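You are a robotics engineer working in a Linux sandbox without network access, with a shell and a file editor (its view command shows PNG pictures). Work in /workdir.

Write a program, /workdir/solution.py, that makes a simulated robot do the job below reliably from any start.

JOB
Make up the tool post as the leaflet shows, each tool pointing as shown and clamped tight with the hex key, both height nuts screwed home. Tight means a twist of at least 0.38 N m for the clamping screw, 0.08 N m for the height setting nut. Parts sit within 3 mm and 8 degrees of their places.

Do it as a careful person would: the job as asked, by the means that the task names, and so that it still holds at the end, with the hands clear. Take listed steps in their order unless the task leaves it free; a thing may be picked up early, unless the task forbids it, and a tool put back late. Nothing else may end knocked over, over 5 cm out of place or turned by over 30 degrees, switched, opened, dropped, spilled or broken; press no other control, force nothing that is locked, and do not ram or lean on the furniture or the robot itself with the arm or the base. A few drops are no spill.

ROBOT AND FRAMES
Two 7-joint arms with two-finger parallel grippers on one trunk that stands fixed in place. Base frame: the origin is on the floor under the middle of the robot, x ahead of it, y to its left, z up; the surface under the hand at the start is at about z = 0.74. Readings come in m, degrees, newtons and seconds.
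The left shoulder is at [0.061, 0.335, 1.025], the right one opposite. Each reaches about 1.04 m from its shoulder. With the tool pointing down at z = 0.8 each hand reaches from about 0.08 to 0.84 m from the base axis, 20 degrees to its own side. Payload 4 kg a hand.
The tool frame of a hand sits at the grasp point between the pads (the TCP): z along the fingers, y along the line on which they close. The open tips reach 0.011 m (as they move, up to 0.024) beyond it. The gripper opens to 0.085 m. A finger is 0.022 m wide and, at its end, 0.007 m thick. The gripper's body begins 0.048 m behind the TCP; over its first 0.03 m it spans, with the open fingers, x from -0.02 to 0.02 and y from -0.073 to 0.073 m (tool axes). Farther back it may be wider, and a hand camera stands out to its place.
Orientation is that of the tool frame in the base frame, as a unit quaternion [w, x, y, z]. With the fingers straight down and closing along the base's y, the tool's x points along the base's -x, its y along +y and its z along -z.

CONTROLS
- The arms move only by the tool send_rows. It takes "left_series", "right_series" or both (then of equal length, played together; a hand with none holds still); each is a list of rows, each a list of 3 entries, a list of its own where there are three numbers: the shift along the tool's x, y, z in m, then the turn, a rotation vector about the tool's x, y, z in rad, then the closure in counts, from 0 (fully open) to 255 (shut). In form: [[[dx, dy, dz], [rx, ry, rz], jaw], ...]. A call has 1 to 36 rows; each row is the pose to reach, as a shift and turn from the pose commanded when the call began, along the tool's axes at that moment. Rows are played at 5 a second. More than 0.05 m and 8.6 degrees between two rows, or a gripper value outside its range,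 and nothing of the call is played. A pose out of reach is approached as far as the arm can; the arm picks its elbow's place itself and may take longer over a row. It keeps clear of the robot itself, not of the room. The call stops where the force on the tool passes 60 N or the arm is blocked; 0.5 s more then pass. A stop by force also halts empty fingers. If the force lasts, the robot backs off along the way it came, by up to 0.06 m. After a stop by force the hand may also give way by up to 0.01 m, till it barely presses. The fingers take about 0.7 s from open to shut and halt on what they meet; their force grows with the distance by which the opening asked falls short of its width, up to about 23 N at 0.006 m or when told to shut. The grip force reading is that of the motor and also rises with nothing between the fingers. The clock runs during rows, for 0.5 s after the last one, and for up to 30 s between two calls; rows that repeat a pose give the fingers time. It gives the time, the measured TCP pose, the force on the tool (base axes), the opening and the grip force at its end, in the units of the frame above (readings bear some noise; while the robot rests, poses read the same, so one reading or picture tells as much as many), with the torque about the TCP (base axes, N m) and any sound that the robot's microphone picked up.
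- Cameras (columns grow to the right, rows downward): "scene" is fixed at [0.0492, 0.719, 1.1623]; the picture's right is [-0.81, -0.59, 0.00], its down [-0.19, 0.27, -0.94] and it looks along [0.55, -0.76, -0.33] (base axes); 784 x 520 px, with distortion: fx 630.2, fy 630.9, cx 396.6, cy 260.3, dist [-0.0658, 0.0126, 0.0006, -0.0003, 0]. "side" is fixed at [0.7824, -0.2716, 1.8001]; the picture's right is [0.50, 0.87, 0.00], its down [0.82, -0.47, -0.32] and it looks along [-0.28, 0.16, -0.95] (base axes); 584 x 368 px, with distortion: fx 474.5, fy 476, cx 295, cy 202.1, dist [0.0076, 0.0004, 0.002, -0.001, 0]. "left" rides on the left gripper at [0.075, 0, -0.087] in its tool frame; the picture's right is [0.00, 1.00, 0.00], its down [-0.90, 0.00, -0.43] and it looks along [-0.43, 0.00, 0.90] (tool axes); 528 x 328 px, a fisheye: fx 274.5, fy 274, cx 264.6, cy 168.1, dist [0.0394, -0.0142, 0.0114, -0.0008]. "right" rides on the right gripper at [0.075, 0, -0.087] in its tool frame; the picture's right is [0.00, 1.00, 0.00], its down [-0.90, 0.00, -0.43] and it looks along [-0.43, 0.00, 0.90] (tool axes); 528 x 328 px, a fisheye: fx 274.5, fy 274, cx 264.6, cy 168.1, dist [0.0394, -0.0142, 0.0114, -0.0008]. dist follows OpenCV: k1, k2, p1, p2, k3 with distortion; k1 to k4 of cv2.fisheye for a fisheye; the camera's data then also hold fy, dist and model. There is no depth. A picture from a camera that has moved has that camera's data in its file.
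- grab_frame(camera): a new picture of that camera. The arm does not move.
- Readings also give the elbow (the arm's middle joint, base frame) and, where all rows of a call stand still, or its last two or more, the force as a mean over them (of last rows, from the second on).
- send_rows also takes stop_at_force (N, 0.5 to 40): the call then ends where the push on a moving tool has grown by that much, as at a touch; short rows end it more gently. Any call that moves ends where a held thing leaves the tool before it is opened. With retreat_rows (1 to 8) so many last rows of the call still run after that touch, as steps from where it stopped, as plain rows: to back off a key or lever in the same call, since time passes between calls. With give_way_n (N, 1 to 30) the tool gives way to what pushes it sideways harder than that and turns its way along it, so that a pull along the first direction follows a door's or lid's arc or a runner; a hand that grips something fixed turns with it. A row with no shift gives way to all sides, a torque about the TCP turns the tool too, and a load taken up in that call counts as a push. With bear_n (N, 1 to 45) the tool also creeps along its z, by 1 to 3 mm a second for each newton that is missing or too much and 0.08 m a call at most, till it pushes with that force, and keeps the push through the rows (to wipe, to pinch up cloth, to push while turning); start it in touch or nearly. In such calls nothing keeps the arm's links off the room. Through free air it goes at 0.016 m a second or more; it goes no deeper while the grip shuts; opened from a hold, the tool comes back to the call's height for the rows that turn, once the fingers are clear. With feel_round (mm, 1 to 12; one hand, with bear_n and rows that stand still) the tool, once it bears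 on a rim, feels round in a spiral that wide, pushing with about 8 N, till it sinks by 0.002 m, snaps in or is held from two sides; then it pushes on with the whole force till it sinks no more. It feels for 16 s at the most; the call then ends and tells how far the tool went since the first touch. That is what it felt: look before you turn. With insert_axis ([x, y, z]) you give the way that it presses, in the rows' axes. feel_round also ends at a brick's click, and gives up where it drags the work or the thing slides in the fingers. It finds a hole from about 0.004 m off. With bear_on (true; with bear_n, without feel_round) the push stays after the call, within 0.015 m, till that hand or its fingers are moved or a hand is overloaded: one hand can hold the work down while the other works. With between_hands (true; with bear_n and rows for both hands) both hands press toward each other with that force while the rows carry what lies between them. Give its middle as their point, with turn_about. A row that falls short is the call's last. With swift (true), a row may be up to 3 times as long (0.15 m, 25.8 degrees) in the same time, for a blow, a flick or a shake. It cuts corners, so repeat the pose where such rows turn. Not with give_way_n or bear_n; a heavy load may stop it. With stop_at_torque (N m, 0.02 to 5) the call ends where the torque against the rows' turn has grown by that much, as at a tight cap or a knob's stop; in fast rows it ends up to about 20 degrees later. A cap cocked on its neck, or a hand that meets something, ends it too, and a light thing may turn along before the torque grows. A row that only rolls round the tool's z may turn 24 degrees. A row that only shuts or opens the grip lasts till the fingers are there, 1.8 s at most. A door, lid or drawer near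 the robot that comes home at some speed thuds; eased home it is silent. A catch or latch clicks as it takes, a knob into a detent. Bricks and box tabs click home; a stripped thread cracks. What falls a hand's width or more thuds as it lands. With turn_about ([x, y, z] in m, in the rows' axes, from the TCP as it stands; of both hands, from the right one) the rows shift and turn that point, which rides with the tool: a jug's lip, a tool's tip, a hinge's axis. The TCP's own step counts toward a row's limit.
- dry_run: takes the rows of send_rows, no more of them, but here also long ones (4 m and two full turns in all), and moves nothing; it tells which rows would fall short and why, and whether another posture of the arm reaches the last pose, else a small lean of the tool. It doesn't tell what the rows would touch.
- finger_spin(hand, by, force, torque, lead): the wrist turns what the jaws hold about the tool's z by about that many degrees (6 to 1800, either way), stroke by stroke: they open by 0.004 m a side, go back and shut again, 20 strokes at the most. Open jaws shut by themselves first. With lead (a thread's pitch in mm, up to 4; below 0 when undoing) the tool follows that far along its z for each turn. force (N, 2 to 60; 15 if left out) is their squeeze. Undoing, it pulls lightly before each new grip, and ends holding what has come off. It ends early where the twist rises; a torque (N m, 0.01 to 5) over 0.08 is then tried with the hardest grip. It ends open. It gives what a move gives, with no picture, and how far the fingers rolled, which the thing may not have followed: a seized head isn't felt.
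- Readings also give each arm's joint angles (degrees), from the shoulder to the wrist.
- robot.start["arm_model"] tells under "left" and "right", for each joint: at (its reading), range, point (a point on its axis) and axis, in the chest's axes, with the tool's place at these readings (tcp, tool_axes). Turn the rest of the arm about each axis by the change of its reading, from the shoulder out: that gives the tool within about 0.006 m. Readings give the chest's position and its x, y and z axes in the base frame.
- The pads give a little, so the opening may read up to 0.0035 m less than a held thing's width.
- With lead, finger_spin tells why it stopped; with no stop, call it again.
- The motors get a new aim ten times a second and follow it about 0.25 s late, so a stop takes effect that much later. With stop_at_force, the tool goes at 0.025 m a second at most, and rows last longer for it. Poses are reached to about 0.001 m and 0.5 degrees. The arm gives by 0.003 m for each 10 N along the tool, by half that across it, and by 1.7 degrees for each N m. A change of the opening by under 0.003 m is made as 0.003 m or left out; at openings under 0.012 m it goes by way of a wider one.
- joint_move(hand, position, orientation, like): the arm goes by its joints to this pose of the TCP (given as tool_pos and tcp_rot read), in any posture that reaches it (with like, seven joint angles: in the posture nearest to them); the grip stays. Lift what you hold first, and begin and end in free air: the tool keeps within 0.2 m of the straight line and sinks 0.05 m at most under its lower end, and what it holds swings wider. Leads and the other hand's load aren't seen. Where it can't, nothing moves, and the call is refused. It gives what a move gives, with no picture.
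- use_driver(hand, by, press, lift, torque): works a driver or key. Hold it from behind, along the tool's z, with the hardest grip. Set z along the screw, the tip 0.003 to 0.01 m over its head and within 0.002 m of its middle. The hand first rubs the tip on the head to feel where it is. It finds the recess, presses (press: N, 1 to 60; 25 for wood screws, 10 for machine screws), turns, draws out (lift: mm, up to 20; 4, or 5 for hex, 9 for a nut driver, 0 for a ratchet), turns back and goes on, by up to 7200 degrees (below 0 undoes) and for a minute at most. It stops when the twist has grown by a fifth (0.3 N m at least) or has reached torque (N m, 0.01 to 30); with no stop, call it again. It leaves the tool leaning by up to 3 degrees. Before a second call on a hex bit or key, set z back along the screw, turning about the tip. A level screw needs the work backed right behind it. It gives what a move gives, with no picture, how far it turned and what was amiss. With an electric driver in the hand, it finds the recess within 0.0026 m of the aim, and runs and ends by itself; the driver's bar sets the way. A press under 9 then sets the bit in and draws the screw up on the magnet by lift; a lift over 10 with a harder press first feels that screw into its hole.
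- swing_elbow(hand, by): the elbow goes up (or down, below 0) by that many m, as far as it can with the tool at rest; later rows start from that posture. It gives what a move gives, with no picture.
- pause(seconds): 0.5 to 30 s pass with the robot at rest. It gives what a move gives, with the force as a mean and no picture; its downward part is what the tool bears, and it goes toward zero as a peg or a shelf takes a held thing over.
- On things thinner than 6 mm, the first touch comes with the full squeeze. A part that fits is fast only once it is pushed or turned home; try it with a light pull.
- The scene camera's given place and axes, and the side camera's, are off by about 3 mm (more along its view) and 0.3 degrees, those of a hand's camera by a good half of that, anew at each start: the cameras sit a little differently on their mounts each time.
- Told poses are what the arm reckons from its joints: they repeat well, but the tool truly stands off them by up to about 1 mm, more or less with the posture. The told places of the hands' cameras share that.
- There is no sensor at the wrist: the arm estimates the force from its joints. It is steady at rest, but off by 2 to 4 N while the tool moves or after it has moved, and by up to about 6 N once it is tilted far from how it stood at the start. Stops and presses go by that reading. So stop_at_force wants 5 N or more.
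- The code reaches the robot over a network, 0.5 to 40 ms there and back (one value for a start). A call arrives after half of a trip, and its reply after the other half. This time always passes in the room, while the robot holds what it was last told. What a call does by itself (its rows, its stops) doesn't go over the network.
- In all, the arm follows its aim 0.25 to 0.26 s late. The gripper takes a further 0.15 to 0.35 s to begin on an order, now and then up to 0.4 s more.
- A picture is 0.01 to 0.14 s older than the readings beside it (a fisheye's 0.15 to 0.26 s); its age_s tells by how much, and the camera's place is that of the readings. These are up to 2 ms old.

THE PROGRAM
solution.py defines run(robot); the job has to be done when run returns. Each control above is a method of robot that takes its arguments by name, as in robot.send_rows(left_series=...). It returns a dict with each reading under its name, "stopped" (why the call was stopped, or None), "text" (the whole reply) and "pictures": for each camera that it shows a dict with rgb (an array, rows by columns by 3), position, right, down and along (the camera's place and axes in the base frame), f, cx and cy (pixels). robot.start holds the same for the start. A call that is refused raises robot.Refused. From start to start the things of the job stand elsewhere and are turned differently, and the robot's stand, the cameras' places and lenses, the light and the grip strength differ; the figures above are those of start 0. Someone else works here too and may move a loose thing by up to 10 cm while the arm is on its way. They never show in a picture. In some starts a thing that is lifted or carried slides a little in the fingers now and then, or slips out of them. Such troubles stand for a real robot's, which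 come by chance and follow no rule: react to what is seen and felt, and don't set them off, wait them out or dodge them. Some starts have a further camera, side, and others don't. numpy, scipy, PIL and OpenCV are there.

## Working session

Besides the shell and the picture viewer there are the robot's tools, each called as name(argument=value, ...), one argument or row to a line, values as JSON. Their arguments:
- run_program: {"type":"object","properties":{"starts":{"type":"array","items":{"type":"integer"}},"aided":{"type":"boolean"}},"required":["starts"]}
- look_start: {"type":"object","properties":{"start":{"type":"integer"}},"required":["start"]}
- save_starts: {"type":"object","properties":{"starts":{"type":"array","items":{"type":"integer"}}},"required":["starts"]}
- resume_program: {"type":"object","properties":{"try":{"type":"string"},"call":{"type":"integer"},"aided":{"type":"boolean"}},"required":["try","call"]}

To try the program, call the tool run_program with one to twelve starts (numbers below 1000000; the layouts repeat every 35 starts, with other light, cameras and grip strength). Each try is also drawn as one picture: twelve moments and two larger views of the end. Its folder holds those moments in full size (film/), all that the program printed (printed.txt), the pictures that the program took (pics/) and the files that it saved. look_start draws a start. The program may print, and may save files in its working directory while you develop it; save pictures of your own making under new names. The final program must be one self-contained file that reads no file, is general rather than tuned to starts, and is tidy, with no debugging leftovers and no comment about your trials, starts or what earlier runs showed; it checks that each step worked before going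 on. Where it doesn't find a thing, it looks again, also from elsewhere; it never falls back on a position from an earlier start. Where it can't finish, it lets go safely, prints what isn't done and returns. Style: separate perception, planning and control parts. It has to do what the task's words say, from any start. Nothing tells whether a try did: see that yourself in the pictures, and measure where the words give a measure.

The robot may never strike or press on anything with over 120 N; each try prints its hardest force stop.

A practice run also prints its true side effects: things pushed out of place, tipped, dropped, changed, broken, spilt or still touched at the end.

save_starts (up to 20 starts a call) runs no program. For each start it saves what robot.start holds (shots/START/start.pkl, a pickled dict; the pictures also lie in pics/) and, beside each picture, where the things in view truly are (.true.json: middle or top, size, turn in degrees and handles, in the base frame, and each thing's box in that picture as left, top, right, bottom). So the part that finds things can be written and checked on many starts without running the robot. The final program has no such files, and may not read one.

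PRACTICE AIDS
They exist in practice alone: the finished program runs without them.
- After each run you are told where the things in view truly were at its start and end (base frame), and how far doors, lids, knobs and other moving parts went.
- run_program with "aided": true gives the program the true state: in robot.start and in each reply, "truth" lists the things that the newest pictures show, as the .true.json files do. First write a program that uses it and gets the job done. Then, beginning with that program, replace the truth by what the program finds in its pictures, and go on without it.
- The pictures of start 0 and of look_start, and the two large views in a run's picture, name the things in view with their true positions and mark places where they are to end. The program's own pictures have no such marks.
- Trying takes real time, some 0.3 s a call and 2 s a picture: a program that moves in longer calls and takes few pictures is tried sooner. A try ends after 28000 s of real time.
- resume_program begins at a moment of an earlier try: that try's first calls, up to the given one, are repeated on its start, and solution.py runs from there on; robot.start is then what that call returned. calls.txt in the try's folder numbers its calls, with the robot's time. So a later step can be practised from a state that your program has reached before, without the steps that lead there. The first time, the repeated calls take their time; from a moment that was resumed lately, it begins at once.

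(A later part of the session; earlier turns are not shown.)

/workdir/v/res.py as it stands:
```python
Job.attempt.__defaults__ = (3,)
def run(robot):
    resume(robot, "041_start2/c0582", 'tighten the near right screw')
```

```bash
cd /workdir; ls; wc -l src/*; cat build.sh f.sh r.sh pr.sh
```

```text
__pycache__
build.sh
ctx.py
data.py
dev.py
devhooks.py
e1.py
e2.py
e3.py
e4.py
e5.py
e6.py
e7.py
e8.py
ed.py
ev.sh
exp.py
exp2.py
f.sh
k.sh
mont.py
mountL0.pkl
mounts.pkl
p1.py
p2.py
p3.py
p4.py
p5.py
p6.py
p7.py
pics
pk.py
pr.sh
r.sh
runs
shapefit.py
shapes_dev.py
shots
solution.py
src
start0
t1.py
t10.py
t11.py
t12.py
t13.py
t2.py
t20.py
t21.py
t22.py
t23.py
t24.py
t3.py
t30.py
t31.py
t32.py
t33.py
t34.py
t35.py
t36.py
t4.py
t40.py
t41.py
t42.py
t43.py
t44.py
t45.py
t46.py
t5.py
t6.py
t7.py
t8.py
t9.py
v
xh.py
   100 src/00_head.py
   143 src/10_solids.py
   103 src/12_shapes.py
   237 src/20_view.py
    23 src/25_coarse.py
   174 src/27_relief.py
   314 src/30_parts.py
    94 src/35_world.py
    72 src/40_reach.py
    96 src/42_terrain.py
    69 src/44_grasps.py
   190 src/46_plan.py
   152 src/60_arm.py
   179 src/70_crew.py
   165 src/72_handling.py
   327 src/80_fitting.py
   164 src/84_key.py
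    97 src/86_shove.py
    67 src/90_job.py
    80 src/base0.py
    50 src/cam.py
  2896 total
#!/bin/bash
# usage: build.sh dev [exp files]  -> development solution.py ; build.sh -> final
cd /workdir
if [ -n "$1" ]; then shift; cat src/[0-9]*.py devhooks.py "$@" > solution.py
else cat src/[0-9]*.py | grep -v -E '^\s*note\(|# dev$' > solution.py; fi
python3 -m py_compile solution.py && wc -l solution.py
#!/bin/bash
# usage: f.sh [tries] -> dev build of the whole job
cd /workdir; printf 'Job.attempt.__defaults__ = (%s,)\ndef run(robot):\n    job = Job(robot)\n    job.carry_out()\n    verdict(job)\n' "${1:-4}" > v/res.py; ./build.sh dev v/res.py
#!/bin/bash
# usage: r.sh run/cNNNN ['last step'] [tries]
cd /workdir; printf 'Job.attempt.__defaults__ = (%s,)\ndef run(robot):\n    resume(robot, "%s", %s)\n' "${3:-2}" "$1" "$([ -n "$2" ] && echo "'$2'" || echo None)" > v/res.py; ./build.sh dev v/res.py
#!/bin/bash
# usage: pr.sh run [from to]  -> condensed printout
awk -v a=${2:-0} -v b=${3:-99999} '{n=($1=="#"||$1=="==")?$2:$1; if(n ~ /^[0-9]+$/) c=n} c>=a && c<=b' runs/$1/log.txt | uniq | sed -e 's/  */ /g' -e 's/np.float64//g' -e 's/array//g' | cut -c1-${W:-200}
```

```bash
cd /workdir; cat src/84_key*.py; cat src/90_job*.py
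```

```text
KEY_DOWN = pose(rotation=rot(Y, 90)) @ pose([-0.0327, 0, -0.0917])    # the key, standing on its short end
SOCKET_DEPTH, LEVER = 0.0047, 0.055
TIGHT = 0.7    # N m on the key; well over what is asked for, as the arm feels it only roughly


class Tightener(Fitter):
    """Work with the hex key."""

    key_used = False

    def head(self, seat):
        return apply(self.place(seat), 0.028 * Z)

    def key_poses(self, seat, height):
        return [pose(self.head(seat) + height * Z, rot(Z, yaw)) @ KEY_DOWN for yaw in range(0, 360, 15)]

    def can_drive(self, arm, seat, shift=0.0):
        return arm.reach.slack(pose(self.head(seat) + 0.065 * Z + shift, DOWN)) > 0.011

    def take_key(self, arm, seat):
        key = self.spare(KEYS, self.head(seat))
        if self.other(arm).held is key and self.other(arm).grasp is GRASPS[KEYS][0]:
            self.return_key()
        if not self.key_used:
            self.inspect(self.arm_near(key.middle), key)
            self.world.note_key_home(key)
            self.key_used = True
        self.bring(key, Goal(self.key_poses(seat, 0.005), fitting_leads(KEYS), 0.015 * Z, arm))

    def return_key(self):
        key, home = self.spare(KEYS, self.world.block.middle), self.world.key_home

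        def at_home():
            return np.linalg.norm(apply(key.T - home, KEY.corners), axis=1).max() < 0.025

        if key not in self.loose() or not at_home():
            step = self.bring(key, Goal([home], resting_leads(KEYS)))
            self.put_down(step.arm, step.T)
        self.inspect(self.arm_near(key.middle), key)
        if not at_home():
            raise Trouble('the key does not lie in its place')

    def tighten(self, seat):
        """Each screw falls to the arm that is nearer to the block if that one reaches it, so the key seldom changes hands."""
        arm = self.arm_near(self.world.home[:3, 3])
        if not all(self.can_drive(arm, s) for s in SCREW_SEATS if s.side == seat.side):
            arm = self.arm_near(self.head(seat))
        self.take_key(arm, seat)
        key, axis = arm.held, self.engage(arm, seat)
        arm.glide(turned(arm.T, rot(Z, 4), axis), turn=2, rest=2)
        self.stand_key(arm, axis)
        tool = key.T @ arm.grasp.T
        self.grip_key(arm, key, turned(tool, rot(tool[:3, 1], -math.degrees(LEVER / 0.27)), axis + 0.3 * Z))
        twist = self.wrench(arm, axis)
        self.stand_key(arm, axis)
        self.withdraw_key(arm, key, axis)
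        if twist < TIGHT:
            raise Trouble('the key did not get the screw tight')

    def aim_key(self, arm, seat):
        """Find a screw's head and the key's tip by sight, and their heights by a touch on the head's rim.

        Gives the head, and the tip in the tool frame. Two pictures a quarter turn apart show how far the camera is off.
        """
        tools = [T @ arm.grasp.T for T in self.key_poses(seat, 0.02)]
        tool, views = tools[np.argmin(abs(arm.reach.posture(tools)[2] + 20))], []
        for turn in (0, 90):
            self.go(arm, turned(tool, rot(Z, turn), tool[:3, 3]))
            views.append(arm.look())
        self.sight(views[1])
        heads = [find_head(view, self.place(seat)) for view in views]
        if heads[0] is None or heads[1] is None:
            raise Trouble('the screw is not to be seen')
        tip = find_key_tip(views, apply(inverse(arm.grasp.T) @ inverse(KEY_DOWN), np.zeros(3)))
        if tip is not None and arm.width < arm.grasp.width + 0.0008:
            error = np.r_[np.linalg.solve((views[1].tool - views[0].tool)[:2, :2], (heads[1] - heads[0])[:2]), 0]
            head, tip = heads[1] - arm.T[:3, :3] @ error, tip - error
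            rim = shifted(arm.T, head + 0.004 * arm.T[:3, 1] - apply(arm.T, tip))
            arm.glide(shifted(rim, 0.008 * Z), step=0.006)
            arm.push(shifted(rim, -0.007 * Z), 5, step=0.002)
            longer, ray = (arm.T - rim)[2, 3], tip - CAMERA[:3, 3]
            note('rim', longer / MM, 'error', error / MM, (head - self.head(seat)) / MM, (tip + longer * ray / ray[2]) / MM)
            arm.move(0.002 * Z)
            if abs(longer) < 0.005:
                return head, tip + longer * ray / ray[2]
        arm.move(0.02 * Z)
        self.set_down(arm)

    def engage(self, arm, seat):
        """Press the key's short end on a screw and roll it, in widening circles, until it sinks in; gives the head."""
        head, tip = self.aim_key(arm, seat)
        start = shifted(arm.T, head - apply(arm.T, tip))
        for height in (0.002, 0.0003):
            arm.glide(shifted(start, height * Z), step=0.002, rest=1)
        for lap in range(14):
            aim = shifted(start, (arm.T - start)[2, 3] * Z)
            radius = (0.6 if lap < 5 else 1.0 if lap < 10 else 1.4) * MM
            arm.play([shifted(turned(aim, rot(Z, -12 * lap - 1.5 * k), head), radius * level(51.4 * k) * (k < 8))
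                      for k in range(1, 9)], bear_n=5)
            sunk = head - apply(arm.T, tip)
            note('lap', lap, sunk / MM, arm.force, arm.width / MM, arm.reading('moment')[2])
            if sunk[2] > 0.002:
                return head
        arm.move(0.02 * Z, step=0.004)
        raise Trouble('the key did not get into the screw')

    def stand_key(self, arm, axis):
        """Let go of the key, which stays standing in its screw."""
        key = arm.held
        key.T = pose(axis - SOCKET_DEPTH * Z, rot(Z, heading(np.cross(arm.T[:3, 1], -Z)))) @ KEY_DOWN
        arm.release()

    def grip_key(self, arm, key, tool):
        arm.glide(tool, step=0.01, rest=2)
        taken = arm.take(key, GRASPS[KEYS][0])
        note('key grip', arm.width / MM, arm.force)
        if not taken:
            arm.release()
            arm.move(0.03 * Z)
            raise Missing(key)

    def withdraw_key(self, arm, key, axis):
        """See how the key leans in its screw, take it squarely by the bend again, and draw it out."""
        arm.move(0.025 * Z)
        tip, across = axis - SOCKET_DEPTH * Z, key.T[:3, 1]
        views = [view for sign in BOTH for view in self.close_views(arm, key.middle, 1, 0.16, unit(sign * across + 0.3 * Z))]
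        fits = [Part(KEYS, turned(key.T, rot(Z, yaw) @ rot(across, lean), tip)) for yaw in (-6, 0, 6) for lean in (0, -4)]
        for fit in fits:
            refit(fit, views, 1.5, 2, self.world.bodies([key]), (6, 4, 2.5, 1.5))
        best = max(fits, key=lambda fit: fit.match)
        note('standing', (apply(best.T @ inverse(KEY_DOWN), np.zeros(3)) - tip) / MM, np.degrees(rotvec((inverse(key.T) @ best.T)[:3, :3])), best.match, view=views[0], bodies=[best])
        key.T, tip = best.T, apply(best.T @ inverse(KEY_DOWN), np.zeros(3))
        if best.match < KEYS.seen:
            raise Missing(key)
        tool = key.T @ GRASPS[KEYS][0].T
        tool = turned(tool, spin(swing(tool[:3, 1], tool[:3, 1] * [1, 1, 0])), tool[:3, 3])
        self.go(arm, shifted(tool, 0.03 * Z), 0.018)
        self.grip_key(arm, key, tool)
        arm.grip = arm.first_grip = inverse(arm.grasp.T)
        arm.glide(turned(arm.T, spin(swing(arm.T[:3, 2], -Z)), tip), turn=1.5)
        for turn in (0, 3, -6, 3):
            arm.glide(turned(arm.T, rot(Z, turn), tip), turn=2)
            if not arm.move(0.012 * Z, step=0.002, stop_at_force=9):
                break
        arm.move(0.012 * Z)

    def wrench(self, arm, axis):
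        """Turn the key by its long arm until the screw holds against it; gives the twist that was felt."""
        start, width, idle = arm.T, arm.width, arm.force
        for turn in range(2, 76, 2):
            arm.glide(turned(start, rot(Z, -turn), axis), turn=1.5, rest=2)
            pried = np.clip((arm.width - width) / 0.0015, 0, 1)
            twist = np.cross(arm.T[:3, 3] - axis, arm.force - idle)[2] + pried * 0.018 * arm.reading('grasp_force')
            note('wrench', turn, twist, arm.force - idle, arm.width / MM, arm.reading('moment')[2])
            if twist > TIGHT or arm.roll > 172 or np.linalg.norm((arm.force - idle)[:2]) > 18:
                break
        for _ in range(8):
            arm.glide(turned(arm.T, rot(Z, 3), axis), turn=2, rest=2)
            note('ease', np.cross(arm.T[:3, 3] - axis, arm.force - idle)[2], arm.force - idle, arm.width / MM)
            if np.cross(arm.T[:3, 3] - axis, arm.force - idle)[2] < 0.12:
                break
        return twist


class Job(Mover):
    """The leaflet's steps in their order, each tried again when it goes wrong."""

    def steps(self):
        fit = {PLUNGERS: self.fit_plunger, SPINDLES: self.fit_spindle, HOLDERS: self.fit_holder, TOOLS: self.fit_tool,
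               SCREWS: self.fit_screw, NUTS: self.fit_nut}
        fitting = [(f'fit {seat.name}', functools.partial(fit[seat.kind], seat)) for seat in SEATS]
        return [('find the things', self.survey), ('draw the block within reach', self.draw_in), *fitting[:-2],
                *[(f'tighten {seat.name}', functools.partial(self.tighten, seat)) for seat in SCREW_SEATS],
                ('put the key back', self.return_key), *fitting[-2:], ('put the block back', self.push_back)]

    def attempt(self, name, action, tries=10):
        """Tells whether the action got done."""
        trouble = None
        for failures in range(tries):
            note('STEP', name, failures, job=self)
            try:
                if trouble:
                    self.recover(trouble, failures)
                action()
                return True
            except Trouble as error:
                print(f'{name}: {error}')
                trouble = error
        return False

    def recover(self, trouble, failures):
        if isinstance(trouble, Missing):
            self.look_for(trouble.part, failures > 1)
        elif failures % 2 == 0 and self.world.home is not None:
            self.empty_hands()
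            if failures % 4 == 0:
                self.search_all()

    def empty_hands(self):
        """Put down what is held; where that fails, it may not sit in the fingers as it is thought to."""
        try:
            for arm in self.arms:
                if arm.held and arm.held.kind is KEYS:
                    self.return_key()
                elif arm.held:
                    self.lay_aside(arm.held)
        except Trouble:
            for arm in self.arms:
                if arm.held:
                    self.set_down(arm)
            raise

    def let_be(self):
        """Put down whatever is held, and take both hands away."""
        if any(arm.held for arm in self.arms):
            self.attempt('put down what is held', self.empty_hands, 2)
        for arm in self.arms:
            self.attempt(f'take the {arm.side} hand away', functools.partial(self.park, arm), 2)

    def carry_out(self, first=0):
        steps = self.steps()[first:]
        while steps and self.attempt(*steps[0]):
            steps.pop(0)
        self.let_be()
        print('Not done: ' + ', '.join(name for name, _ in steps) if steps else 'The tool post is made up.')


def run(robot):
    Job(robot).carry_out()
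```

```bash
cd /workdir; cat src/60_arm.py src/70_crew.py
```

```text
# ======================================================================================================
# Control
# ======================================================================================================

SHUT = 255


class Trouble(Exception):
    """A step did not go as planned; it may be tried again after a new look."""


class Missing(Trouble):
    """A part is not where it was last seen, or has left the fingers."""

    def __init__(self, part):
        super().__init__(f'a {part.kind.name} is not where it should be')
        self.part = part


def jaw_for(width):
    return int(np.clip(round((0.0853 - width) / 0.000335), 0, SHUT))


class Arm:
    """One arm with its gripper and camera. Every move starts from the measured pose."""

    def __init__(self, robot, side, readings):
        self.robot, self.side, self.readings = robot, side, readings
        self.sign = 1 if side == 'left' else -1
        self.reach = Reach(robot.start['arm_model'][side], np.array(robot.start['chest position']))
        self.mount = np.eye(4)
        self.jaw = jaw_for(self.width)
        self.held = None          # the part in the fingers
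        self.grasp = None         # the way it is held
        self.grip = None          # its pose in the tool frame
        self.first_grip = None    # that pose as the fingers shut, or after the last slide

    def reading(self, name):
        return self.readings[f'{self.side}_{name}']

    @property
    def T(self):
        w, x, y, z = self.reading('tcp_rot')
        return pose(self.reading('tool_pos'), Rotation.from_quat([x, y, z, w]).as_matrix())

    @property
    def width(self):
        return self.reading('width')

    @property
    def force(self):
        return np.array(self.reading('force'))

    @property
    def roll(self):
        return self.reach.roll_sign * self.reading('joint angles')[6]

    def distance(self, T):
        return np.linalg.norm((self.T - T)[:3, 3])

    def carrying(self, T):
        """The pose of the tool that puts the held part at T."""
        return T @ inverse(self.grip)

    def call(self, control, **arguments):
        try:
            reply = getattr(self.robot, control)(**arguments)
        except self.robot.Refused as refusal:
            raise Trouble(f'{control} was refused: {refusal}') from None
        self.readings.update(reply)
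        if self.held:
            self.held.T = self.T @ self.grip
            if self.width < 0.4 * self.grasp.width or 'left the tool' in (reply['stopped'] or ''):
                part, self.held = self.held, None
                raise Missing(part)
        return reply

    def rows(self, poses):
        back = inverse(self.T)
        return [[(back @ T)[:3, 3].tolist(), rotvec((back @ T)[:3, :3]).tolist(), self.jaw] for T in poses]

    def play(self, poses, **options):
        """Run through the poses; tells why the arm was stopped, if it was."""
        for first in range(0, len(poses), 36):
            if first and self.distance(poses[first - 1]) > 0.004:
                return 'the arm fell short'
            stopped = self.call('send_rows', **{f'{self.side}_series': self.rows(poses[first:first + 36])}, **options)['stopped']
            if stopped:
                return stopped
        return None

    def glide(self, goal, step=0.045, turn=7.5, rest=0, **options):
        return self.play(self.reach.line(self.T, goal, self.roll, step, turn)[0] + [goal] * rest, **options)

    def move(self, shift, step=0.01, **options):
        return self.glide(shifted(self.T, shift), step, **options)

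    def push(self, goal, force, step=0.004):
        """Move on to a pose until something firm resists; gives the distance that is left."""
        left = np.inf
        for _ in range(4):
            stopped = self.glide(goal, step, 2, stop_at_force=force)
            before, left = left, self.distance(goal)
            if not stopped or left > before - MM:
                break
        return left

    def travel(self, goal, terrain, width=None):
        """Go to a pose by a free way and come to rest there; once up, the fingers take the given opening."""
        route = plan_route(self, goal, terrain, width)
        if route is None:
            raise Trouble('there is no free way for the hand')
        for stop in route:
            if (np.abs(stop - self.T).max() > 0.002 or stop is goal) and self.glide(stop, rest=2 * (stop is goal)):
                raise Trouble('the hand met something on its way')
            if width is not None:
                self.jaw = jaw_for(width)
        if width is not None and abs(self.width - width) > 0.002:
            self.set_jaw(self.jaw)
        if self.distance(goal) > 0.004 or np.abs(self.T - goal)[:3, :3].max() > 0.04:
            raise Trouble('the hand did not get to its place')

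    def set_jaw(self, jaw):
        self.jaw = jaw
        self.call('send_rows', **{f'{self.side}_series': [[[0, 0, 0], [0, 0, 0], jaw]]})

    def take(self, part, grasp):
        """Shut the fingers on a part; tells whether they have met something of its width."""
        self.set_jaw(SHUT)
        if -0.0035 < self.width - grasp.width < 0.0028:
            self.held, self.grasp = part, grasp
            self.grip = self.first_grip = inverse(self.T) @ part.T
        return self.held is part

    def release(self, slack=SLACK):
        self.held = None
        self.set_jaw(jaw_for(self.width + slack))

    def twirl(self, degrees, **options):
        """Turn what is between the fingers, stroke by stroke; tells why that stopped, if it did."""
        self.held = None
        stopped = self.call('finger_spin', hand=self.side, by=degrees, **options)['stopped']
        self.jaw = jaw_for(self.width)
        return stopped

    def view(self, picture):
        view = View(picture, self.mount, [Body(finger_screen(round(self.width / MM)), self.T)])
        view.arm, view.tool = self, self.T
        return view

    def look(self):
        return self.view(self.robot.grab_frame(camera=self.side)['pictures'][self.side])


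class Scout:
    """Both arms and what they know: moving about freely, and looking for things."""

    def __init__(self, robot):
        readings = dict(robot.start)
        self.robot, self.arms = robot, [Arm(robot, side, readings) for side in ('left', 'right')]
        self.world, self.searches = World(BENCH), 0

    def other(self, arm):
        return self.arms[arm is self.arms[0]]

    def arm_near(self, point):
        return self.arms[bool(point[1] < 0)]

    def terrain(self, but=()):
        return Terrain(self.world.obstacles([*but, *(arm.held for arm in self.arms)]), BENCH)

    def park(self, arm):
        """Take a hand aside, and turn its arm over if the shoulder is bent the awkward way."""
        stand = pose([0.42, arm.sign * 0.52, 1.05], rot(Z, arm.sign * 130) @ DOWN)
        if np.abs(arm.T - stand).max() > 0.02:
            arm.travel(stand, self.terrain())
        joints = arm.reading('joint angles')
        if joints[1] < -3 or abs(joints[0]) > 120:
            arm.call('joint_move', hand=arm.side, position=arm.reading('tool_pos'), orientation=arm.reading('tcp_rot'),
                     like=[-20, 20, 0, 90, 0, 70, joints[6]])

    def go(self, arm, goal, width=None):
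        """Bring one hand to a pose, with the other out of its way."""
        self.park(self.other(arm))
        arm.travel(goal, self.terrain(), width)

    def view_from(self, arm, choices):
        """A picture from the easiest of some poses, given with their costs; None if none is within reach."""
        width = None if arm.held else 0.08
        terrain, load = self.terrain(), load_of(arm, width)
        costs = arm.reach.strain([T for T, _ in choices]) + [cost for _, cost in choices]
        for k in np.argsort(costs)[:np.isfinite(costs).sum()]:
            T = choices[k][0]
            if terrain.gap(apply(T, load), 12) > 0.015 and plan_route(arm, T, terrain, width):
                self.go(arm, T, width)
                return arm.look()
        return None

    def close_views(self, arm, target, count, distance=0.17, facing=None):
        """Pictures of one spot from places well apart; with `facing`, from that side of it."""
        poses = [(camera_pose(target, azimuth, dip, distance + more), abs(dip - 68) / 60 + 25 * more)
                 for azimuth in range(0, 360, 20) for dip in (45, 55, 65, 75, 90, 105, 120) for more in (0, 0.025, 0.06)]
        if facing is not None:
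            poses = [(T, cost + 6 * max(0.0, 0.6 + (T @ CAMERA)[:3, 2] @ facing)) for T, cost in poses]
        views = []
        for _ in range(count):
            turns = abs(arm.reach.posture([T for T, _ in poses])[2] - arm.roll) / 400
            repeats = [sum(3 * max(0, 1 - np.linalg.norm((T @ CAMERA)[:3, 3] - view.eye) / 0.09) for view in views)
                       for T, _ in poses]
            view = self.view_from(arm, [(T, cost + turn + repeat) for (T, cost), turn, repeat in zip(poses, turns, repeats)])
            views += [view] if view else []
        return views

    def overhead_views(self, arm, spots, height):
        views = [self.view_from(arm, [(camera_pose([x, y, BENCH], azimuth, dip, height), abs(dip - 90) / 30 + (azimuth != 180))
                                      for azimuth in (180, 90, 270, 0) for dip in (60, 75, 90, 100, 110, 120)])
                 for x, y in spots]
        return [view for view in views if view]

    def sweep(self, arm, middle, height=0.28):
        """Pictures from above of the arm's half of the bench."""
        ys = [middle[1] + arm.sign * (0.065 + 0.13 * k) for k in range(4)]
        return self.overhead_views(arm, [(middle[0] - 0.15 + 0.03 * (-1) ** k, y) for k, y in enumerate(ys[::-1])]
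                                   + [(middle[0] + 0.05 - 0.03 * (-1) ** k, y) for k, y in enumerate(ys)], height)

    def survey(self):
        """Find the block, the cameras' true seats, the fixtures and the loose parts."""
        world = self.world = World(BENCH)
        for arm in self.arms:
            self.park(arm)
        pictures = [View(picture) for picture in self.robot.start['pictures'].values()]
        middle = spot_block(pictures, BENCH)
        if middle is None:
            middle = spot_block([view for arm in self.arms for view in self.overhead_views(
                arm, [(x, arm.sign * 0.1) for x in (0.5, 0.62)], 0.42)], BENCH)
        if middle is None:
            raise Trouble('the block is not to be seen')
        middle += 0.012 * X
        world.block, world.leaflet = Body(BLOCK, pose(middle)), Body(LEAFLET, pose(middle + 0.1 * X))
        views, rounds = [], []
        for arm in self.arms:
            arm.mount = np.eye(4)
            views += self.sweep(arm, middle)
            rounds.append([self.view_from(arm, [
                (camera_pose(middle + 0.06 * Z, azimuth + aside, dip, 0.2), abs(aside) / 100 + abs(dip - 70) / 100)
                for dip in (65, 75, 85, 95, 105) for aside in (0, -20, 20)]) for azimuth in (70, 140, 220, 290)])
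        if not world.find_block(views, middle):
            raise Trouble('the block is not to be seen')
        for arm, round_ in zip(self.arms, rounds):
            own = [view for view in views if view.arm is arm]
            arm.mount = calibrate(world.block, [view for view in round_ if view] + best_views(own, world.block, 2))
            for view in own:
                view.T = view.told @ arm.mount
        world.home = world.block.T
        world.find_fixtures(views)
        world.parts = world.find_parts(world.lacking(), views, *world.bounds())
        for key in (part for part in world.parts if part.kind is KEYS):
            world.note_key_home(key)
        note('survey', {k.name: n for k, n in world.lacking().items() if n}, len(world.fixtures), world.block.T[:3, 3] / MM)

    def loose(self):
        return [part for part in self.world.parts if not part.seat and all(arm.held is not part for arm in self.arms)]

    def look_over(self, views, low, high):
        """Between two corners, forget the loose parts that the views do not show, and look for all that are lacking."""
        world = self.world
        for body in world.fixtures:
            if between(body.middle, low, high):
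                refit(body, best_views(views, body, 5), (1.5, 1.5, 0.01), (0.01, 0.01, 1), world.bodies([body]), (7, 4, 2.5, 1.5))
        for part in self.loose():
            others = world.bodies([part])
            if between(part.middle, low, high) and agreement(part, best_views(views, part, 4, others), others)[0] < 0.8 * part.kind.seen:
                note('gone', part.kind.name, part.middle / MM)
                world.parts.remove(part)
        found = world.find_parts(world.lacking(), views, low, high)
        world.parts += found
        note('found', [(p.kind.name, p.middle / MM, round(p.match, 2)) for p in found], {k.name: n for k, n in world.lacking().items() if n})

    def search_near(self, point, radius):
        arm = self.arm_near(point)
        spots = [(point + radius / 2 * level(a))[:2] for a in (45, 135, 225, 315)]
        views = self.overhead_views(arm, spots, 0.16 + radius / 2)
        views += self.close_views(arm, np.r_[point[:2], BENCH], 2, 0.16 + radius / 2)
        self.look_over(views, point - radius, point + radius)

    def search_all(self):
        """Look over the whole bench again, each time from other places."""
        self.searches += 1
        middle = self.world.home[:3, 3] + 0.04 * level(137 * self.searches)
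        self.look_over([view for arm in self.arms for view in self.sweep(arm, middle, 0.23)], *self.world.bounds())

    def look_for(self, part, everywhere):
        """Look for a missing part about its last place. A fitted one that is nowhere else is to be checked again."""
        world = self.world
        world.parts = [p for p in world.parts if p is not part]
        lacking = world.lacking()[part.kind]
        try:
            self.search_near(part.middle, 0.13)
            if everywhere and world.lacking()[part.kind] >= lacking:
                self.search_all()
        finally:
            if part.seat and world.lacking()[part.kind] >= lacking:
                world.parts.append(part)
        for found in self.loose():
            if found.kind is part.kind and np.linalg.norm(found.middle - part.middle) < 0.008:
                found.failures = part.failures

    def inspect(self, arm, part):
        views = self.close_views(arm, part.middle, 2)
        before = part.middle    # dev
        refine(part, views, self.world.bodies([part]), BENCH)
        note('inspect', part.kind.name, (part.middle - before) / MM, part.match, view=views[0], bodies=[part])
        if part.match < part.kind.seen:
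            raise Missing(part)
        part.views = views

    def sight(self, view):
        """Take the block's place afresh from a picture by the hand that is to work on it."""
        before = self.world.block.T    # dev
        found = self.world.track_block(view)
        note('block', (self.world.block.T - before)[:3, 3] / MM, self.world.block.match, view=view, bodies=[self.world.block, *self.world.parts])
        if not found:
            self.find_block_again(self.world.block.T[:3, 3])
            raise Trouble('the block was not where it had been')

    def find_block_again(self, point):
        arm = self.arm_near(point)
        views = self.overhead_views(arm, [(point + [x, y, 0])[:2] for x in (-0.09, 0) for y in (-0.06, 0.06)], 0.3)
        point = spot_block(views, BENCH)
        if point is None or not self.world.find_block(views, point):
            raise Trouble('the block is not to be seen')
```

```bash
cd /workdir; cat src/72_handling.py src/35_world.py src/44_grasps.py
```

```text
class Porter(Scout):
    """Fetching parts: picking, putting down, and handing over."""

    def gauge(self, arm, *views):
        """Measure how the part sits in the fingers, and notice if it has slid.

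        A hand's own camera sees a long part edge on, and cannot tell that; the other hand's can.
        """
        part, views = arm.held, views or [arm.look()]
        across = views[0].arm is not arm
        others = self.world.bodies([part]) + [Body(hand_shape(round(arm.width / MM)), arm.T)] * across
        held = (part, arm.T, arm.grasp, arm.first_grip, views, others)
        best = gauge_grip(*held, (1.2, 0.7, 1.0), 1.5) if across else gauge_grip(*held)
        if best.match < 0.65 and (across or part.kind not in (TOOLS, KEYS)):
            slid = gauge_slide(*held)
            note('slid?', best.match, slid.match)
            if slid.match > best.match + 0.12:
                best, arm.first_grip = slid, inverse(arm.T) @ slid.T
        change = inverse(arm.T) @ best.T @ inverse(arm.grip)    # dev
        note('gauge', (apply(change, apply(arm.grip, part.shape.middle)) - apply(arm.grip, part.shape.middle)) / MM, np.degrees(rotvec(change[:3, :3])), best.match, view=views[0], bodies=[best, *others[-1:]])
        part.T, part.match, arm.grip = best.T, best.match, inverse(arm.T) @ best.T

    def pick(self, arm, part, grasp):
        terrain, goal = self.terrain([part]), part.T @ grasp.T
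        slack = min((0.016, 0.011, SLACK), key=lambda s: terrain.crowding(goal, grasp.width, grasp.width + s))
        up = -downhill(goal)
        part.failures[grasp] += 1
        self.go(arm, shifted(goal, 0.035 * up), grasp.width + slack)
        view, others = arm.look(), self.world.bodies([part])
        views, part.views = [view, *part.views], []
        refine(part, views, others, BENCH)
        refit(part, [view], (0.6, 0.6, 0.1), (0.1, 0.1, 1), others, (4, 2.5, 1.5), slack=0.05)
        note('hover', (part.T @ grasp.T - goal)[:3, 3] / MM, part.match, view=view, bodies=[part])
        if part.match < 0.85 * part.kind.seen:
            raise Missing(part)
        if arm.push(part.T @ grasp.T, 12, step=0.02) > 0.002 or not arm.take(part, grasp):
            arm.set_jaw(jaw_for(grasp.width + slack))
            arm.move(0.04 * up)
            raise Trouble(f'the fingers did not get hold of the {part.kind.name}')
        note('took', arm.width / MM, grasp.width / MM, arm.reading('grasp_force'))
        arm.play([shifted(arm.T, z * MM * Z) for z in (2, 5, 9, 13, 17, 22, 28, 38, 50, 50, 50)])
        self.gauge(arm)
        part.failures[grasp] -= 1

    def put_down(self, arm, T):
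        self.go(arm, arm.carrying(shifted(T, 0.025 * Z)))
        self.gauge(arm)
        arm.glide(arm.carrying(shifted(T, 0.006 * Z)), step=0.01)
        arm.push(arm.carrying(shifted(T, -0.5 * MM * Z)), 6, step=0.002)
        arm.held.T = T
        arm.release()
        arm.play([shifted(arm.T, z * MM * Z) for z in (4, 10, 20, 40)])

    def set_down(self, arm):
        """Lower what is held on a free spot by touch alone and let go; it then has to be looked for."""
        part = arm.held
        spots = self.free_spots(part)
        if not spots:
            raise Trouble(f'there is no room to put the {part.kind.name} down')
        above = 0.03 + part.middle[2] - apply(arm.T, load_of(arm))[:, 2].min()
        poses = [shifted(turned(arm.T, rot(Z, yaw), part.middle), spot + above * Z - part.middle)
                 for spot in spots for yaw in range(0, 360, 30)]
        terrain = self.terrain()
        self.go(arm, min(poses, key=lambda T: arm.reach.strain(T) + min(terrain.crowding(shifted(T, -0.028 * Z), arm.width), 9)))
        arm.push(shifted(arm.T, -0.045 * Z), 6)
        arm.release(0.014)
        arm.play([shifted(arm.T, z * MM * Z) for z in (4, 10, 20, 40)])
        raise Missing(part)

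    def hand_over(self, taker, grasp, T):
        giver = self.other(taker)
        part = giver.held
        self.go(giver, giver.carrying(T))
        goal = part.T @ grasp.T
        aside = unit(np.cross(np.cross(goal[:3, 2], giver.T[:3, 2]), goal[:3, 2]))
        taker.travel(shifted(goal @ pose(-0.07 * Z), 0.05 * aside), self.terrain(), grasp.width + 0.03)
        views = [taker.look()]
        taker.glide(goal @ pose(-0.055 * Z), step=0.02, rest=2)
        self.gauge(giver, *views, taker.look())
        taker.set_jaw(jaw_for(grasp.width + 0.014))
        taker.glide(part.T @ grasp.T @ pose(-0.045 * Z), step=0.02)
        if part.match < part.kind.seen or taker.push(part.T @ grasp.T, 12, step=0.02) > 0.002 or not taker.take(part, grasp):
            taker.set_jaw(jaw_for(grasp.width + 0.014))
            taker.glide(taker.T @ pose(-0.07 * Z), step=0.02)
            raise Trouble(f'the {part.kind.name} could not be handed over')
        note('took', taker.width / MM, grasp.width / MM, taker.force, giver.force)
        giver.release(0.014)
        giver.glide(giver.T @ pose(-0.07 * Z), step=0.02)
        self.gauge(taker)

    def free_spots(self, part, keep_clear=()):
        world = self.world
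        terrain = Terrain([*world.obstacles([part]), *keep_clear], BENCH)
        middle = world.home[:3, 3]
        return terrain.free_spots([world.front, middle[1] - 0.48], middle + [0.1, 0.48, 0], FOOTPRINTS[part.kind], 10)

    def spare(self, kind, point):
        """The part of a kind that is in a hand, or else the loose one nearest to a point."""
        for _ in range(2):
            parts = [part for part in self.world.parts if part.kind is kind and not part.seat]
            if parts:
                return min(parts, key=lambda part: np.linalg.norm(part.middle - point) + (part in self.loose()))
            self.search_all()
        raise Trouble(f'no {kind.name} is to be seen')

    def bring(self, part, goal):
        """Get a part into a grasp that can take it to its goal; gives that last step."""
        for _ in range(10):
            cost, steps = Planner(self.arms, self.terrain([part]), part, goal, self.free_spots(part)).solve()
            note('plan', part.kind.name, cost, steps=steps)
            if steps and steps[0].action == 'place':
                return steps[0]
            action, arm, grasp, T = steps[0] if steps else (None, self.arm_near(part.middle), None, None)
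            if action == 'pass':
                self.hand_over(arm, grasp, T)
            elif action == 'put':
                self.put_down(arm, T)
            elif part not in self.loose():
                raise Trouble(f'there is no way on with the {part.kind.name}')
            elif not part.views:
                self.inspect(arm, part)
            elif action == 'pick' and sum(part.failures.values()) < 2:
                part.T = T
                self.pick(arm, part, grasp)
            else:
                self.push_free(part)
        raise Trouble(f'the {part.kind.name} did not get into the right grasp')

    def push_free(self, part):
        """Push a part that the fingers cannot get at into the open; it then has to be looked for again."""
        part.failures.clear()
        push = plan_push(self.arms, part, self.terrain([part]), self.terrain(), self.world.front)
        if push:
            arm, start, shift = push
            self.go(arm, shifted(start, 0.035 * Z), 0.0)
            if arm.push(start, 8, step=0.01) < 0.004:
                arm.push(shifted(arm.T, shift), 10)
                arm.move(-0.003 * unit(shift))
            note('pushed', shift / MM, (arm.T - start)[:3, 3] / MM)
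            arm.move(0.04 * Z)
        raise Missing(part)

    def lay_aside(self, part, keep_clear=()):
        places = resting_places(part.kind, self.free_spots(part, keep_clear))
        step = self.bring(part, Goal(places, resting_leads(part.kind)))
        self.put_down(step.arm, step.T)

    def upright(self, arm, tips, width, yaws=range(0, 360, 15), but=()):
        """The easiest pose that has the fingers straight down with their tips at a point."""
        poses = [pose(tips + tip_reach(width / MM) * MM * Z, rot(Z, yaw) @ DOWN) for yaw in yaws]
        terrain = self.terrain(but)
        costs = arm.reach.strain(poses) + abs(arm.reach.posture(poses)[2] - arm.roll) / 400
        return poses[np.argmin(costs + [min(terrain.crowding(T, width), 9) for T in poses])]

    def feel_height(self, arm, top, force=8):
        """Press the shut fingers on a spot; tells by how much it stands higher than it should."""
        goal = self.upright(arm, top + 0.014 * Z, 0)
        self.go(arm, goal, 0.0)
        arm.push(shifted(goal, -0.019 * Z), force, step=0.003)
        error = arm.T[2, 3] - goal[2, 3] + 0.014
        note('height', error / MM, arm.force)
        arm.glide(goal, step=0.01)
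        return error


class World:
    """What is known of the bench and the things on it."""

    def __init__(self, bench):
        self.bench, self.front = bench, None
        self.block, self.leaflet, self.fixtures, self.parts = None, None, [], []
        self.home = None        # where the block stood at first
        self.key_home = None    # where the key belongs

    def lacking(self):
        return {kind: kind.count - sum(part.kind is kind for part in self.parts) for kind in KINDS}

    def bounds(self):
        """The corners of the part of the bench that belongs to the job."""
        return self.home[:3, 3] - [0.3, 0.55, 0], self.home[:3, 3] + [0.26, 0.55, 0]

    def move_block(self, T):
        for part in self.parts:
            if part.seat:
                part.T = T @ inverse(self.block.T) @ part.T
        self.block.T = T

    def track_block(self, view):
        """Follow small moves of the block; tells whether the picture shows it."""
        block = Body(BLOCK, self.block.T)
        refit(block, [view], (2, 2, 0.01), (0.01, 0.01, 1), self.parts, (6, 4, 2.5, 1.5), slack=0.2)
        self.block.match = block.match
        if block.match > 0.45:
            self.move_block(block.T)
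        return block.match > 0.45

    @property
    def rest(self):
        return next((body for body in self.fixtures if body.shape is REST), None)

    def note_key_home(self, key):
        """Take the key's pose as its place, unless it has left its rest since it was first seen."""
        if self.key_home is None or self.rest is None or np.linalg.norm(key.middle - self.rest.middle) < 0.028:
            self.key_home = key.T

    def bodies(self, but=()):
        return [b for b in (self.block, *self.fixtures, *self.parts) if b and b not in but]

    def obstacles(self, but=()):
        return self.bodies(but) + ([self.leaflet, Body(LEAFLET_STAND, self.leaflet.T)] if self.leaflet else [])

    def blind_areas(self):
        """The leaflet and the floor before the bench, where no part is to be looked for."""
        areas = [np.array([(self.front + 0.003 - x, y, self.bench) for x, y in ((0, -1), (0, 1), (0.4, 1), (0.4, -1))])]
        if self.leaflet:
            areas.append(apply(self.leaflet.T, [up * LEAFLET_UP + y * Y for up, y in (
                (-0.002, -0.218), (-0.002, 0.218), (0.3, 0.218), (0.3, -0.218))]))
        return areas

    def around(self, offset, half):
        """Cells of the bench about a spot given from the block."""
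        cells = self.block.T[:3, 3] + offset + grid_points((-half, half), (-half, half), 0.003, 0).reshape(-1, 3)
        cells[:, 2] = self.bench
        return cells

    def find_block(self, views, near):
        relief = Relief(views, self.bench, near - 0.16, near + 0.16)
        cells = near + grid_points((-0.04, 0.04), (-0.04, 0.04), 0.002, 0).reshape(-1, 3)
        block = find_fixture(relief, views, BLOCK, cells, range(-30, 31))
        if block:
            self.move_block(shifted(block.T, (self.block.T - block.T)[2, 3] * Z))
        return block is not None

    def find_fixtures(self, views):
        middle = self.block.T[:3, 3]
        relief = Relief(views, self.bench, middle - [0.33, 0.45, 0], middle + [0.2, 0.45, 0], 15)
        self.front = relief.front_edge(middle[0] - 0.2)
        boards = [find_fixture(relief, views, BOARDS[side], self.around([-0.05, side * 0.245, 0], 0.07), range(-25, 26),
                               [self.block]) for side in BOTH]
        self.fixtures = [board for board in boards if board]
        cells = relief.cells([BOARD_TOP], WOOD, -1)
        cells = cells[(cells[:, 0] > self.front) & outside(cells, self.bodies(), 0.02)]
        rest = find_fixture(relief, views, REST, cells, range(180), self.bodies()) if len(cells) else None
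        self.fixtures += [rest] if rest else []
        relief = Relief(views, self.bench, middle - [0, 0.33, 0], middle + [0.35, 0.33, 0])
        self.leaflet = find_fixture(relief, views, LEAFLET, self.around([0.17, 0, 0], 0.1), range(-25, 26), self.bodies())

    def find_parts(self, wanted, views, low, high, but=()):
        return find_parts(wanted, views, self.bodies(but), self.bench, np.maximum(low[:2], [self.front, -1]), high,
                          self.blind_areas())


def calibrate(block, views):
    """Fit the block and the camera's seat on the hand to views of the block from several sides."""
    block_moves, seat = Freedom(block.T, (5, 5, 0.7), (0.1, 0.1, 3)), Freedom(None, (1.5, 1.5, 2.5), 0.3)
    adjust([Link(block, view, [block_moves], [seat, Freedom(None, 0.3, 0.03)]) for view in views], (7, 5, 3, 2, 1.5))
    return seat.local


class Grasp:
    """A way to hold a part: the tool's pose in the part's frame, the opening, and how poor a hold it is.

    The point of the part lies `aside` from the middle of the pads and `depth` behind their tips. A grasp that can bring
    the part to its place has a `lead`: the shift from that place at which the fingers must let go.
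    """

    def __init__(self, point, closing, approach, width, aside, depth, cost, lead):
        R = frame(approach, closing)
        self.point, self.width, self.cost = np.array(point) * MM, width * MM, cost
        self.T = pose(self.point - MM * (aside * R[:, 0] + (tip_reach(width) - depth) * R[:, 2]), R)
        self.lead = None if lead is None else pose(np.array(lead) * MM)


def pinches(point, closing, approach, width, pads, cost=0.0, lead=None):
    """Grasps at one point, with the hand either way round. Each of the pads is (pitch, aside, depth)."""
    return [Grasp(point, sign * closing, rot(closing, pitch) @ approach, width, sign * aside, depth,
                  cost + (pitch / 70) ** 2 + 0.4 * max(0.0, 5.5 - depth), lead)
            for pitch, aside, depth in pads for sign in BOTH]


def either_way(*pads):
    return [(sign * pitch, sign * aside, depth) for pitch, aside, depth in pads for sign in BOTH]


GRASPS = {
    PLUNGERS: [*pinches((-5, 0, 8), Y, -Z, 15.8, [(0, -6, 6.3)], lead=(-12, 0, 0)),
               *pinches((0, 0, 11), Y, -Z, 15.8, [(0, 0, 8), (20, 0, 5.5), (35, 3, 5.5)]),
               *pinches((3, 0, 11), Y, -Z, 15.8, [(45, 0, 4)]),
               *pinches((0, 0, 13), Y, -Z, 15.8, [(0, 0, 2)], 1.0),
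               *pinches((7, 0, 8), Y, -X, 15.8, [(0, 0, 10), (0, 0, 2), *either_way((25, 3, 6))]),
               *pinches((0, 0, 11), X, -Z, 19.8, [(0, 0, 8), (25, 0, 5)])],
    SPINDLES: [*pinches((0, 0, 41), Y, -Z, 13.9, [(0, 0, 6), (20, -3, 6)], lead=(0, 0, 2)),
               *pinches((0, 0, 38.5), Y, -Z, 13.9, [(67, -6.5, 5), (82, -6, 8)], lead=(0, 0, 4)),
               *pinches((0, 0, 30), Y, -Z, 21.4, [(37, 4, 6), (52, 4, 6)], 2.0, lead=(0, 0, 4)),
               *pinches((0, 0, 14), Y, Z, 13.9, [(0, 0, 6), (-50, -3, 4), (-98, 0, 6)], 1.0),
               *pinches((0, 0, 22), rot(Y, -8) @ Z, rot(Y, -8) @ -X, 44, [(0, 0, 7)], 1.5)],
    HOLDERS: [*[grasp for yaw, cost in ((0, 0.0), (45, 0.7), (90, 0.7), (135, 0.7)) for grasp in pinches(
                  (STUD_X, 0, 49), level(yaw), -Z, 7.3, [(0, 0, 6.5), *either_way((18, 0, 6))], cost, lead=(0, 0, 8))],
              *[grasp for s in BOTH for grasp in (
                  *pinches((0, s * 27, 26), X, -Z, 35, [(0, 0, 14), (-s * 45, 0, 12)], 2.0),
                  *pinches((0, s * 30, 19), X, -s * Y, 35, [(0, 0, 14)], 2.0),
                  *[g for t in BOTH for g in pinches((t * 7, s * 27, 19), Z, -t * X, 37.5, [(0, 0, 12), (s * t * 45, 0, 12)], 2.0)])]],
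    TOOLS: [*[grasp for x, lead in ((29, 25), (-34, -36)) for z, depth in ((7, 5.5), (9, 4.5))
              for grasp in pinches((x, 0, z), Y, -Z, 11.8, [(0, 0, depth)], lead=(lead, 0, 1.3))],
            *[grasp for roll in (0, 90, 180, 270) for x in (-42, -3, 38) for grasp in pinches(
                np.array([x, 0, 6]) + rot(X, roll) @ Z, rot(X, roll) @ Y, rot(X, roll) @ -Z, 11.9,
                [(0, 0, 5.5), *either_way((25, 7, 4.2))], abs(x) / 60)]],
    SCREWS: [*pinches((0, 0, 26), Y, -Z, 13, [(0, 0, 5), (25, -7, 3.5)], lead=(0, 0, 0)),
             *pinches((0, 0, 24), Y, -Z, 13, [(37, 7, 3.9), (52, 6, 3.6), (67, 3, 3.7), (82, -1, 5.5)], lead=(0, 0, 1)),
             *pinches((0, 0, 8), Y, Z, 7.5, [(0, 0, 5), (-50, -8, 2.5), (-98, -2, 3.2)], 1.0),
             *pinches((0, 0, 14), rot(Y, -8) @ Z, rot(Y, -8) @ -X, 28.3, [(0, 0, 4.2)], 1.5)],
    NUTS: [*pinches((0, 0, 26), Y, -Z, 21.8, [(0, 0, 7)], lead=(0, 0, 0)),
           *pinches((0, 0, 25), Y, -Z, 21.8, [(20, 2, 6), (38, 4, 7), (53, 4, 7), (68, 3, 7), (98, 0, 8)]),
           *pinches((0, 0, 2), Y, Z, 29.5, [(0, 0, 8), (-40, -3, 7)], 1.0),
           *pinches((0, 0, 15.5), Z, -X, 31, [(0, 0, 8)], 1.5)],
    KEYS: [Grasp((0, 0, 91.7), -Y, X, 6, 0, 15, 0.0, (0, 0, 0)),
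           *[grasp for s in BOTH for z, cost in ((32, 0.0), (18, 0.7), (46, 0.7)) for grasp in (
               *pinches((0, 0, z), X, s * Y, 6.9, [(0, 0, 6), *either_way((25, 3, 5))], cost),
               *pinches((0, 0, z), X, s * Y, 6.9, [(0, 0, 2)], cost))]]}

# The ways in which a part may be put down between two grasps.
RESTS = {PLUNGERS: [np.eye(3), rot(Y, -90)], SPINDLES: [np.eye(3), rot(Y, -82)], TOOLS: [np.eye(3)], SCREWS: [rot(Y, -82)],
         HOLDERS: [np.eye(3), rot(X, 90), rot(X, -90)], NUTS: [np.eye(3), rot(Y, -98)], KEYS: []}

# The free room that each needs about its middle for that.
FOOTPRINTS = {PLUNGERS: 0.025, SPINDLES: 0.032, TOOLS: 0.058, SCREWS: 0.03, HOLDERS: 0.052, NUTS: 0.03, KEYS: 0.06}
```

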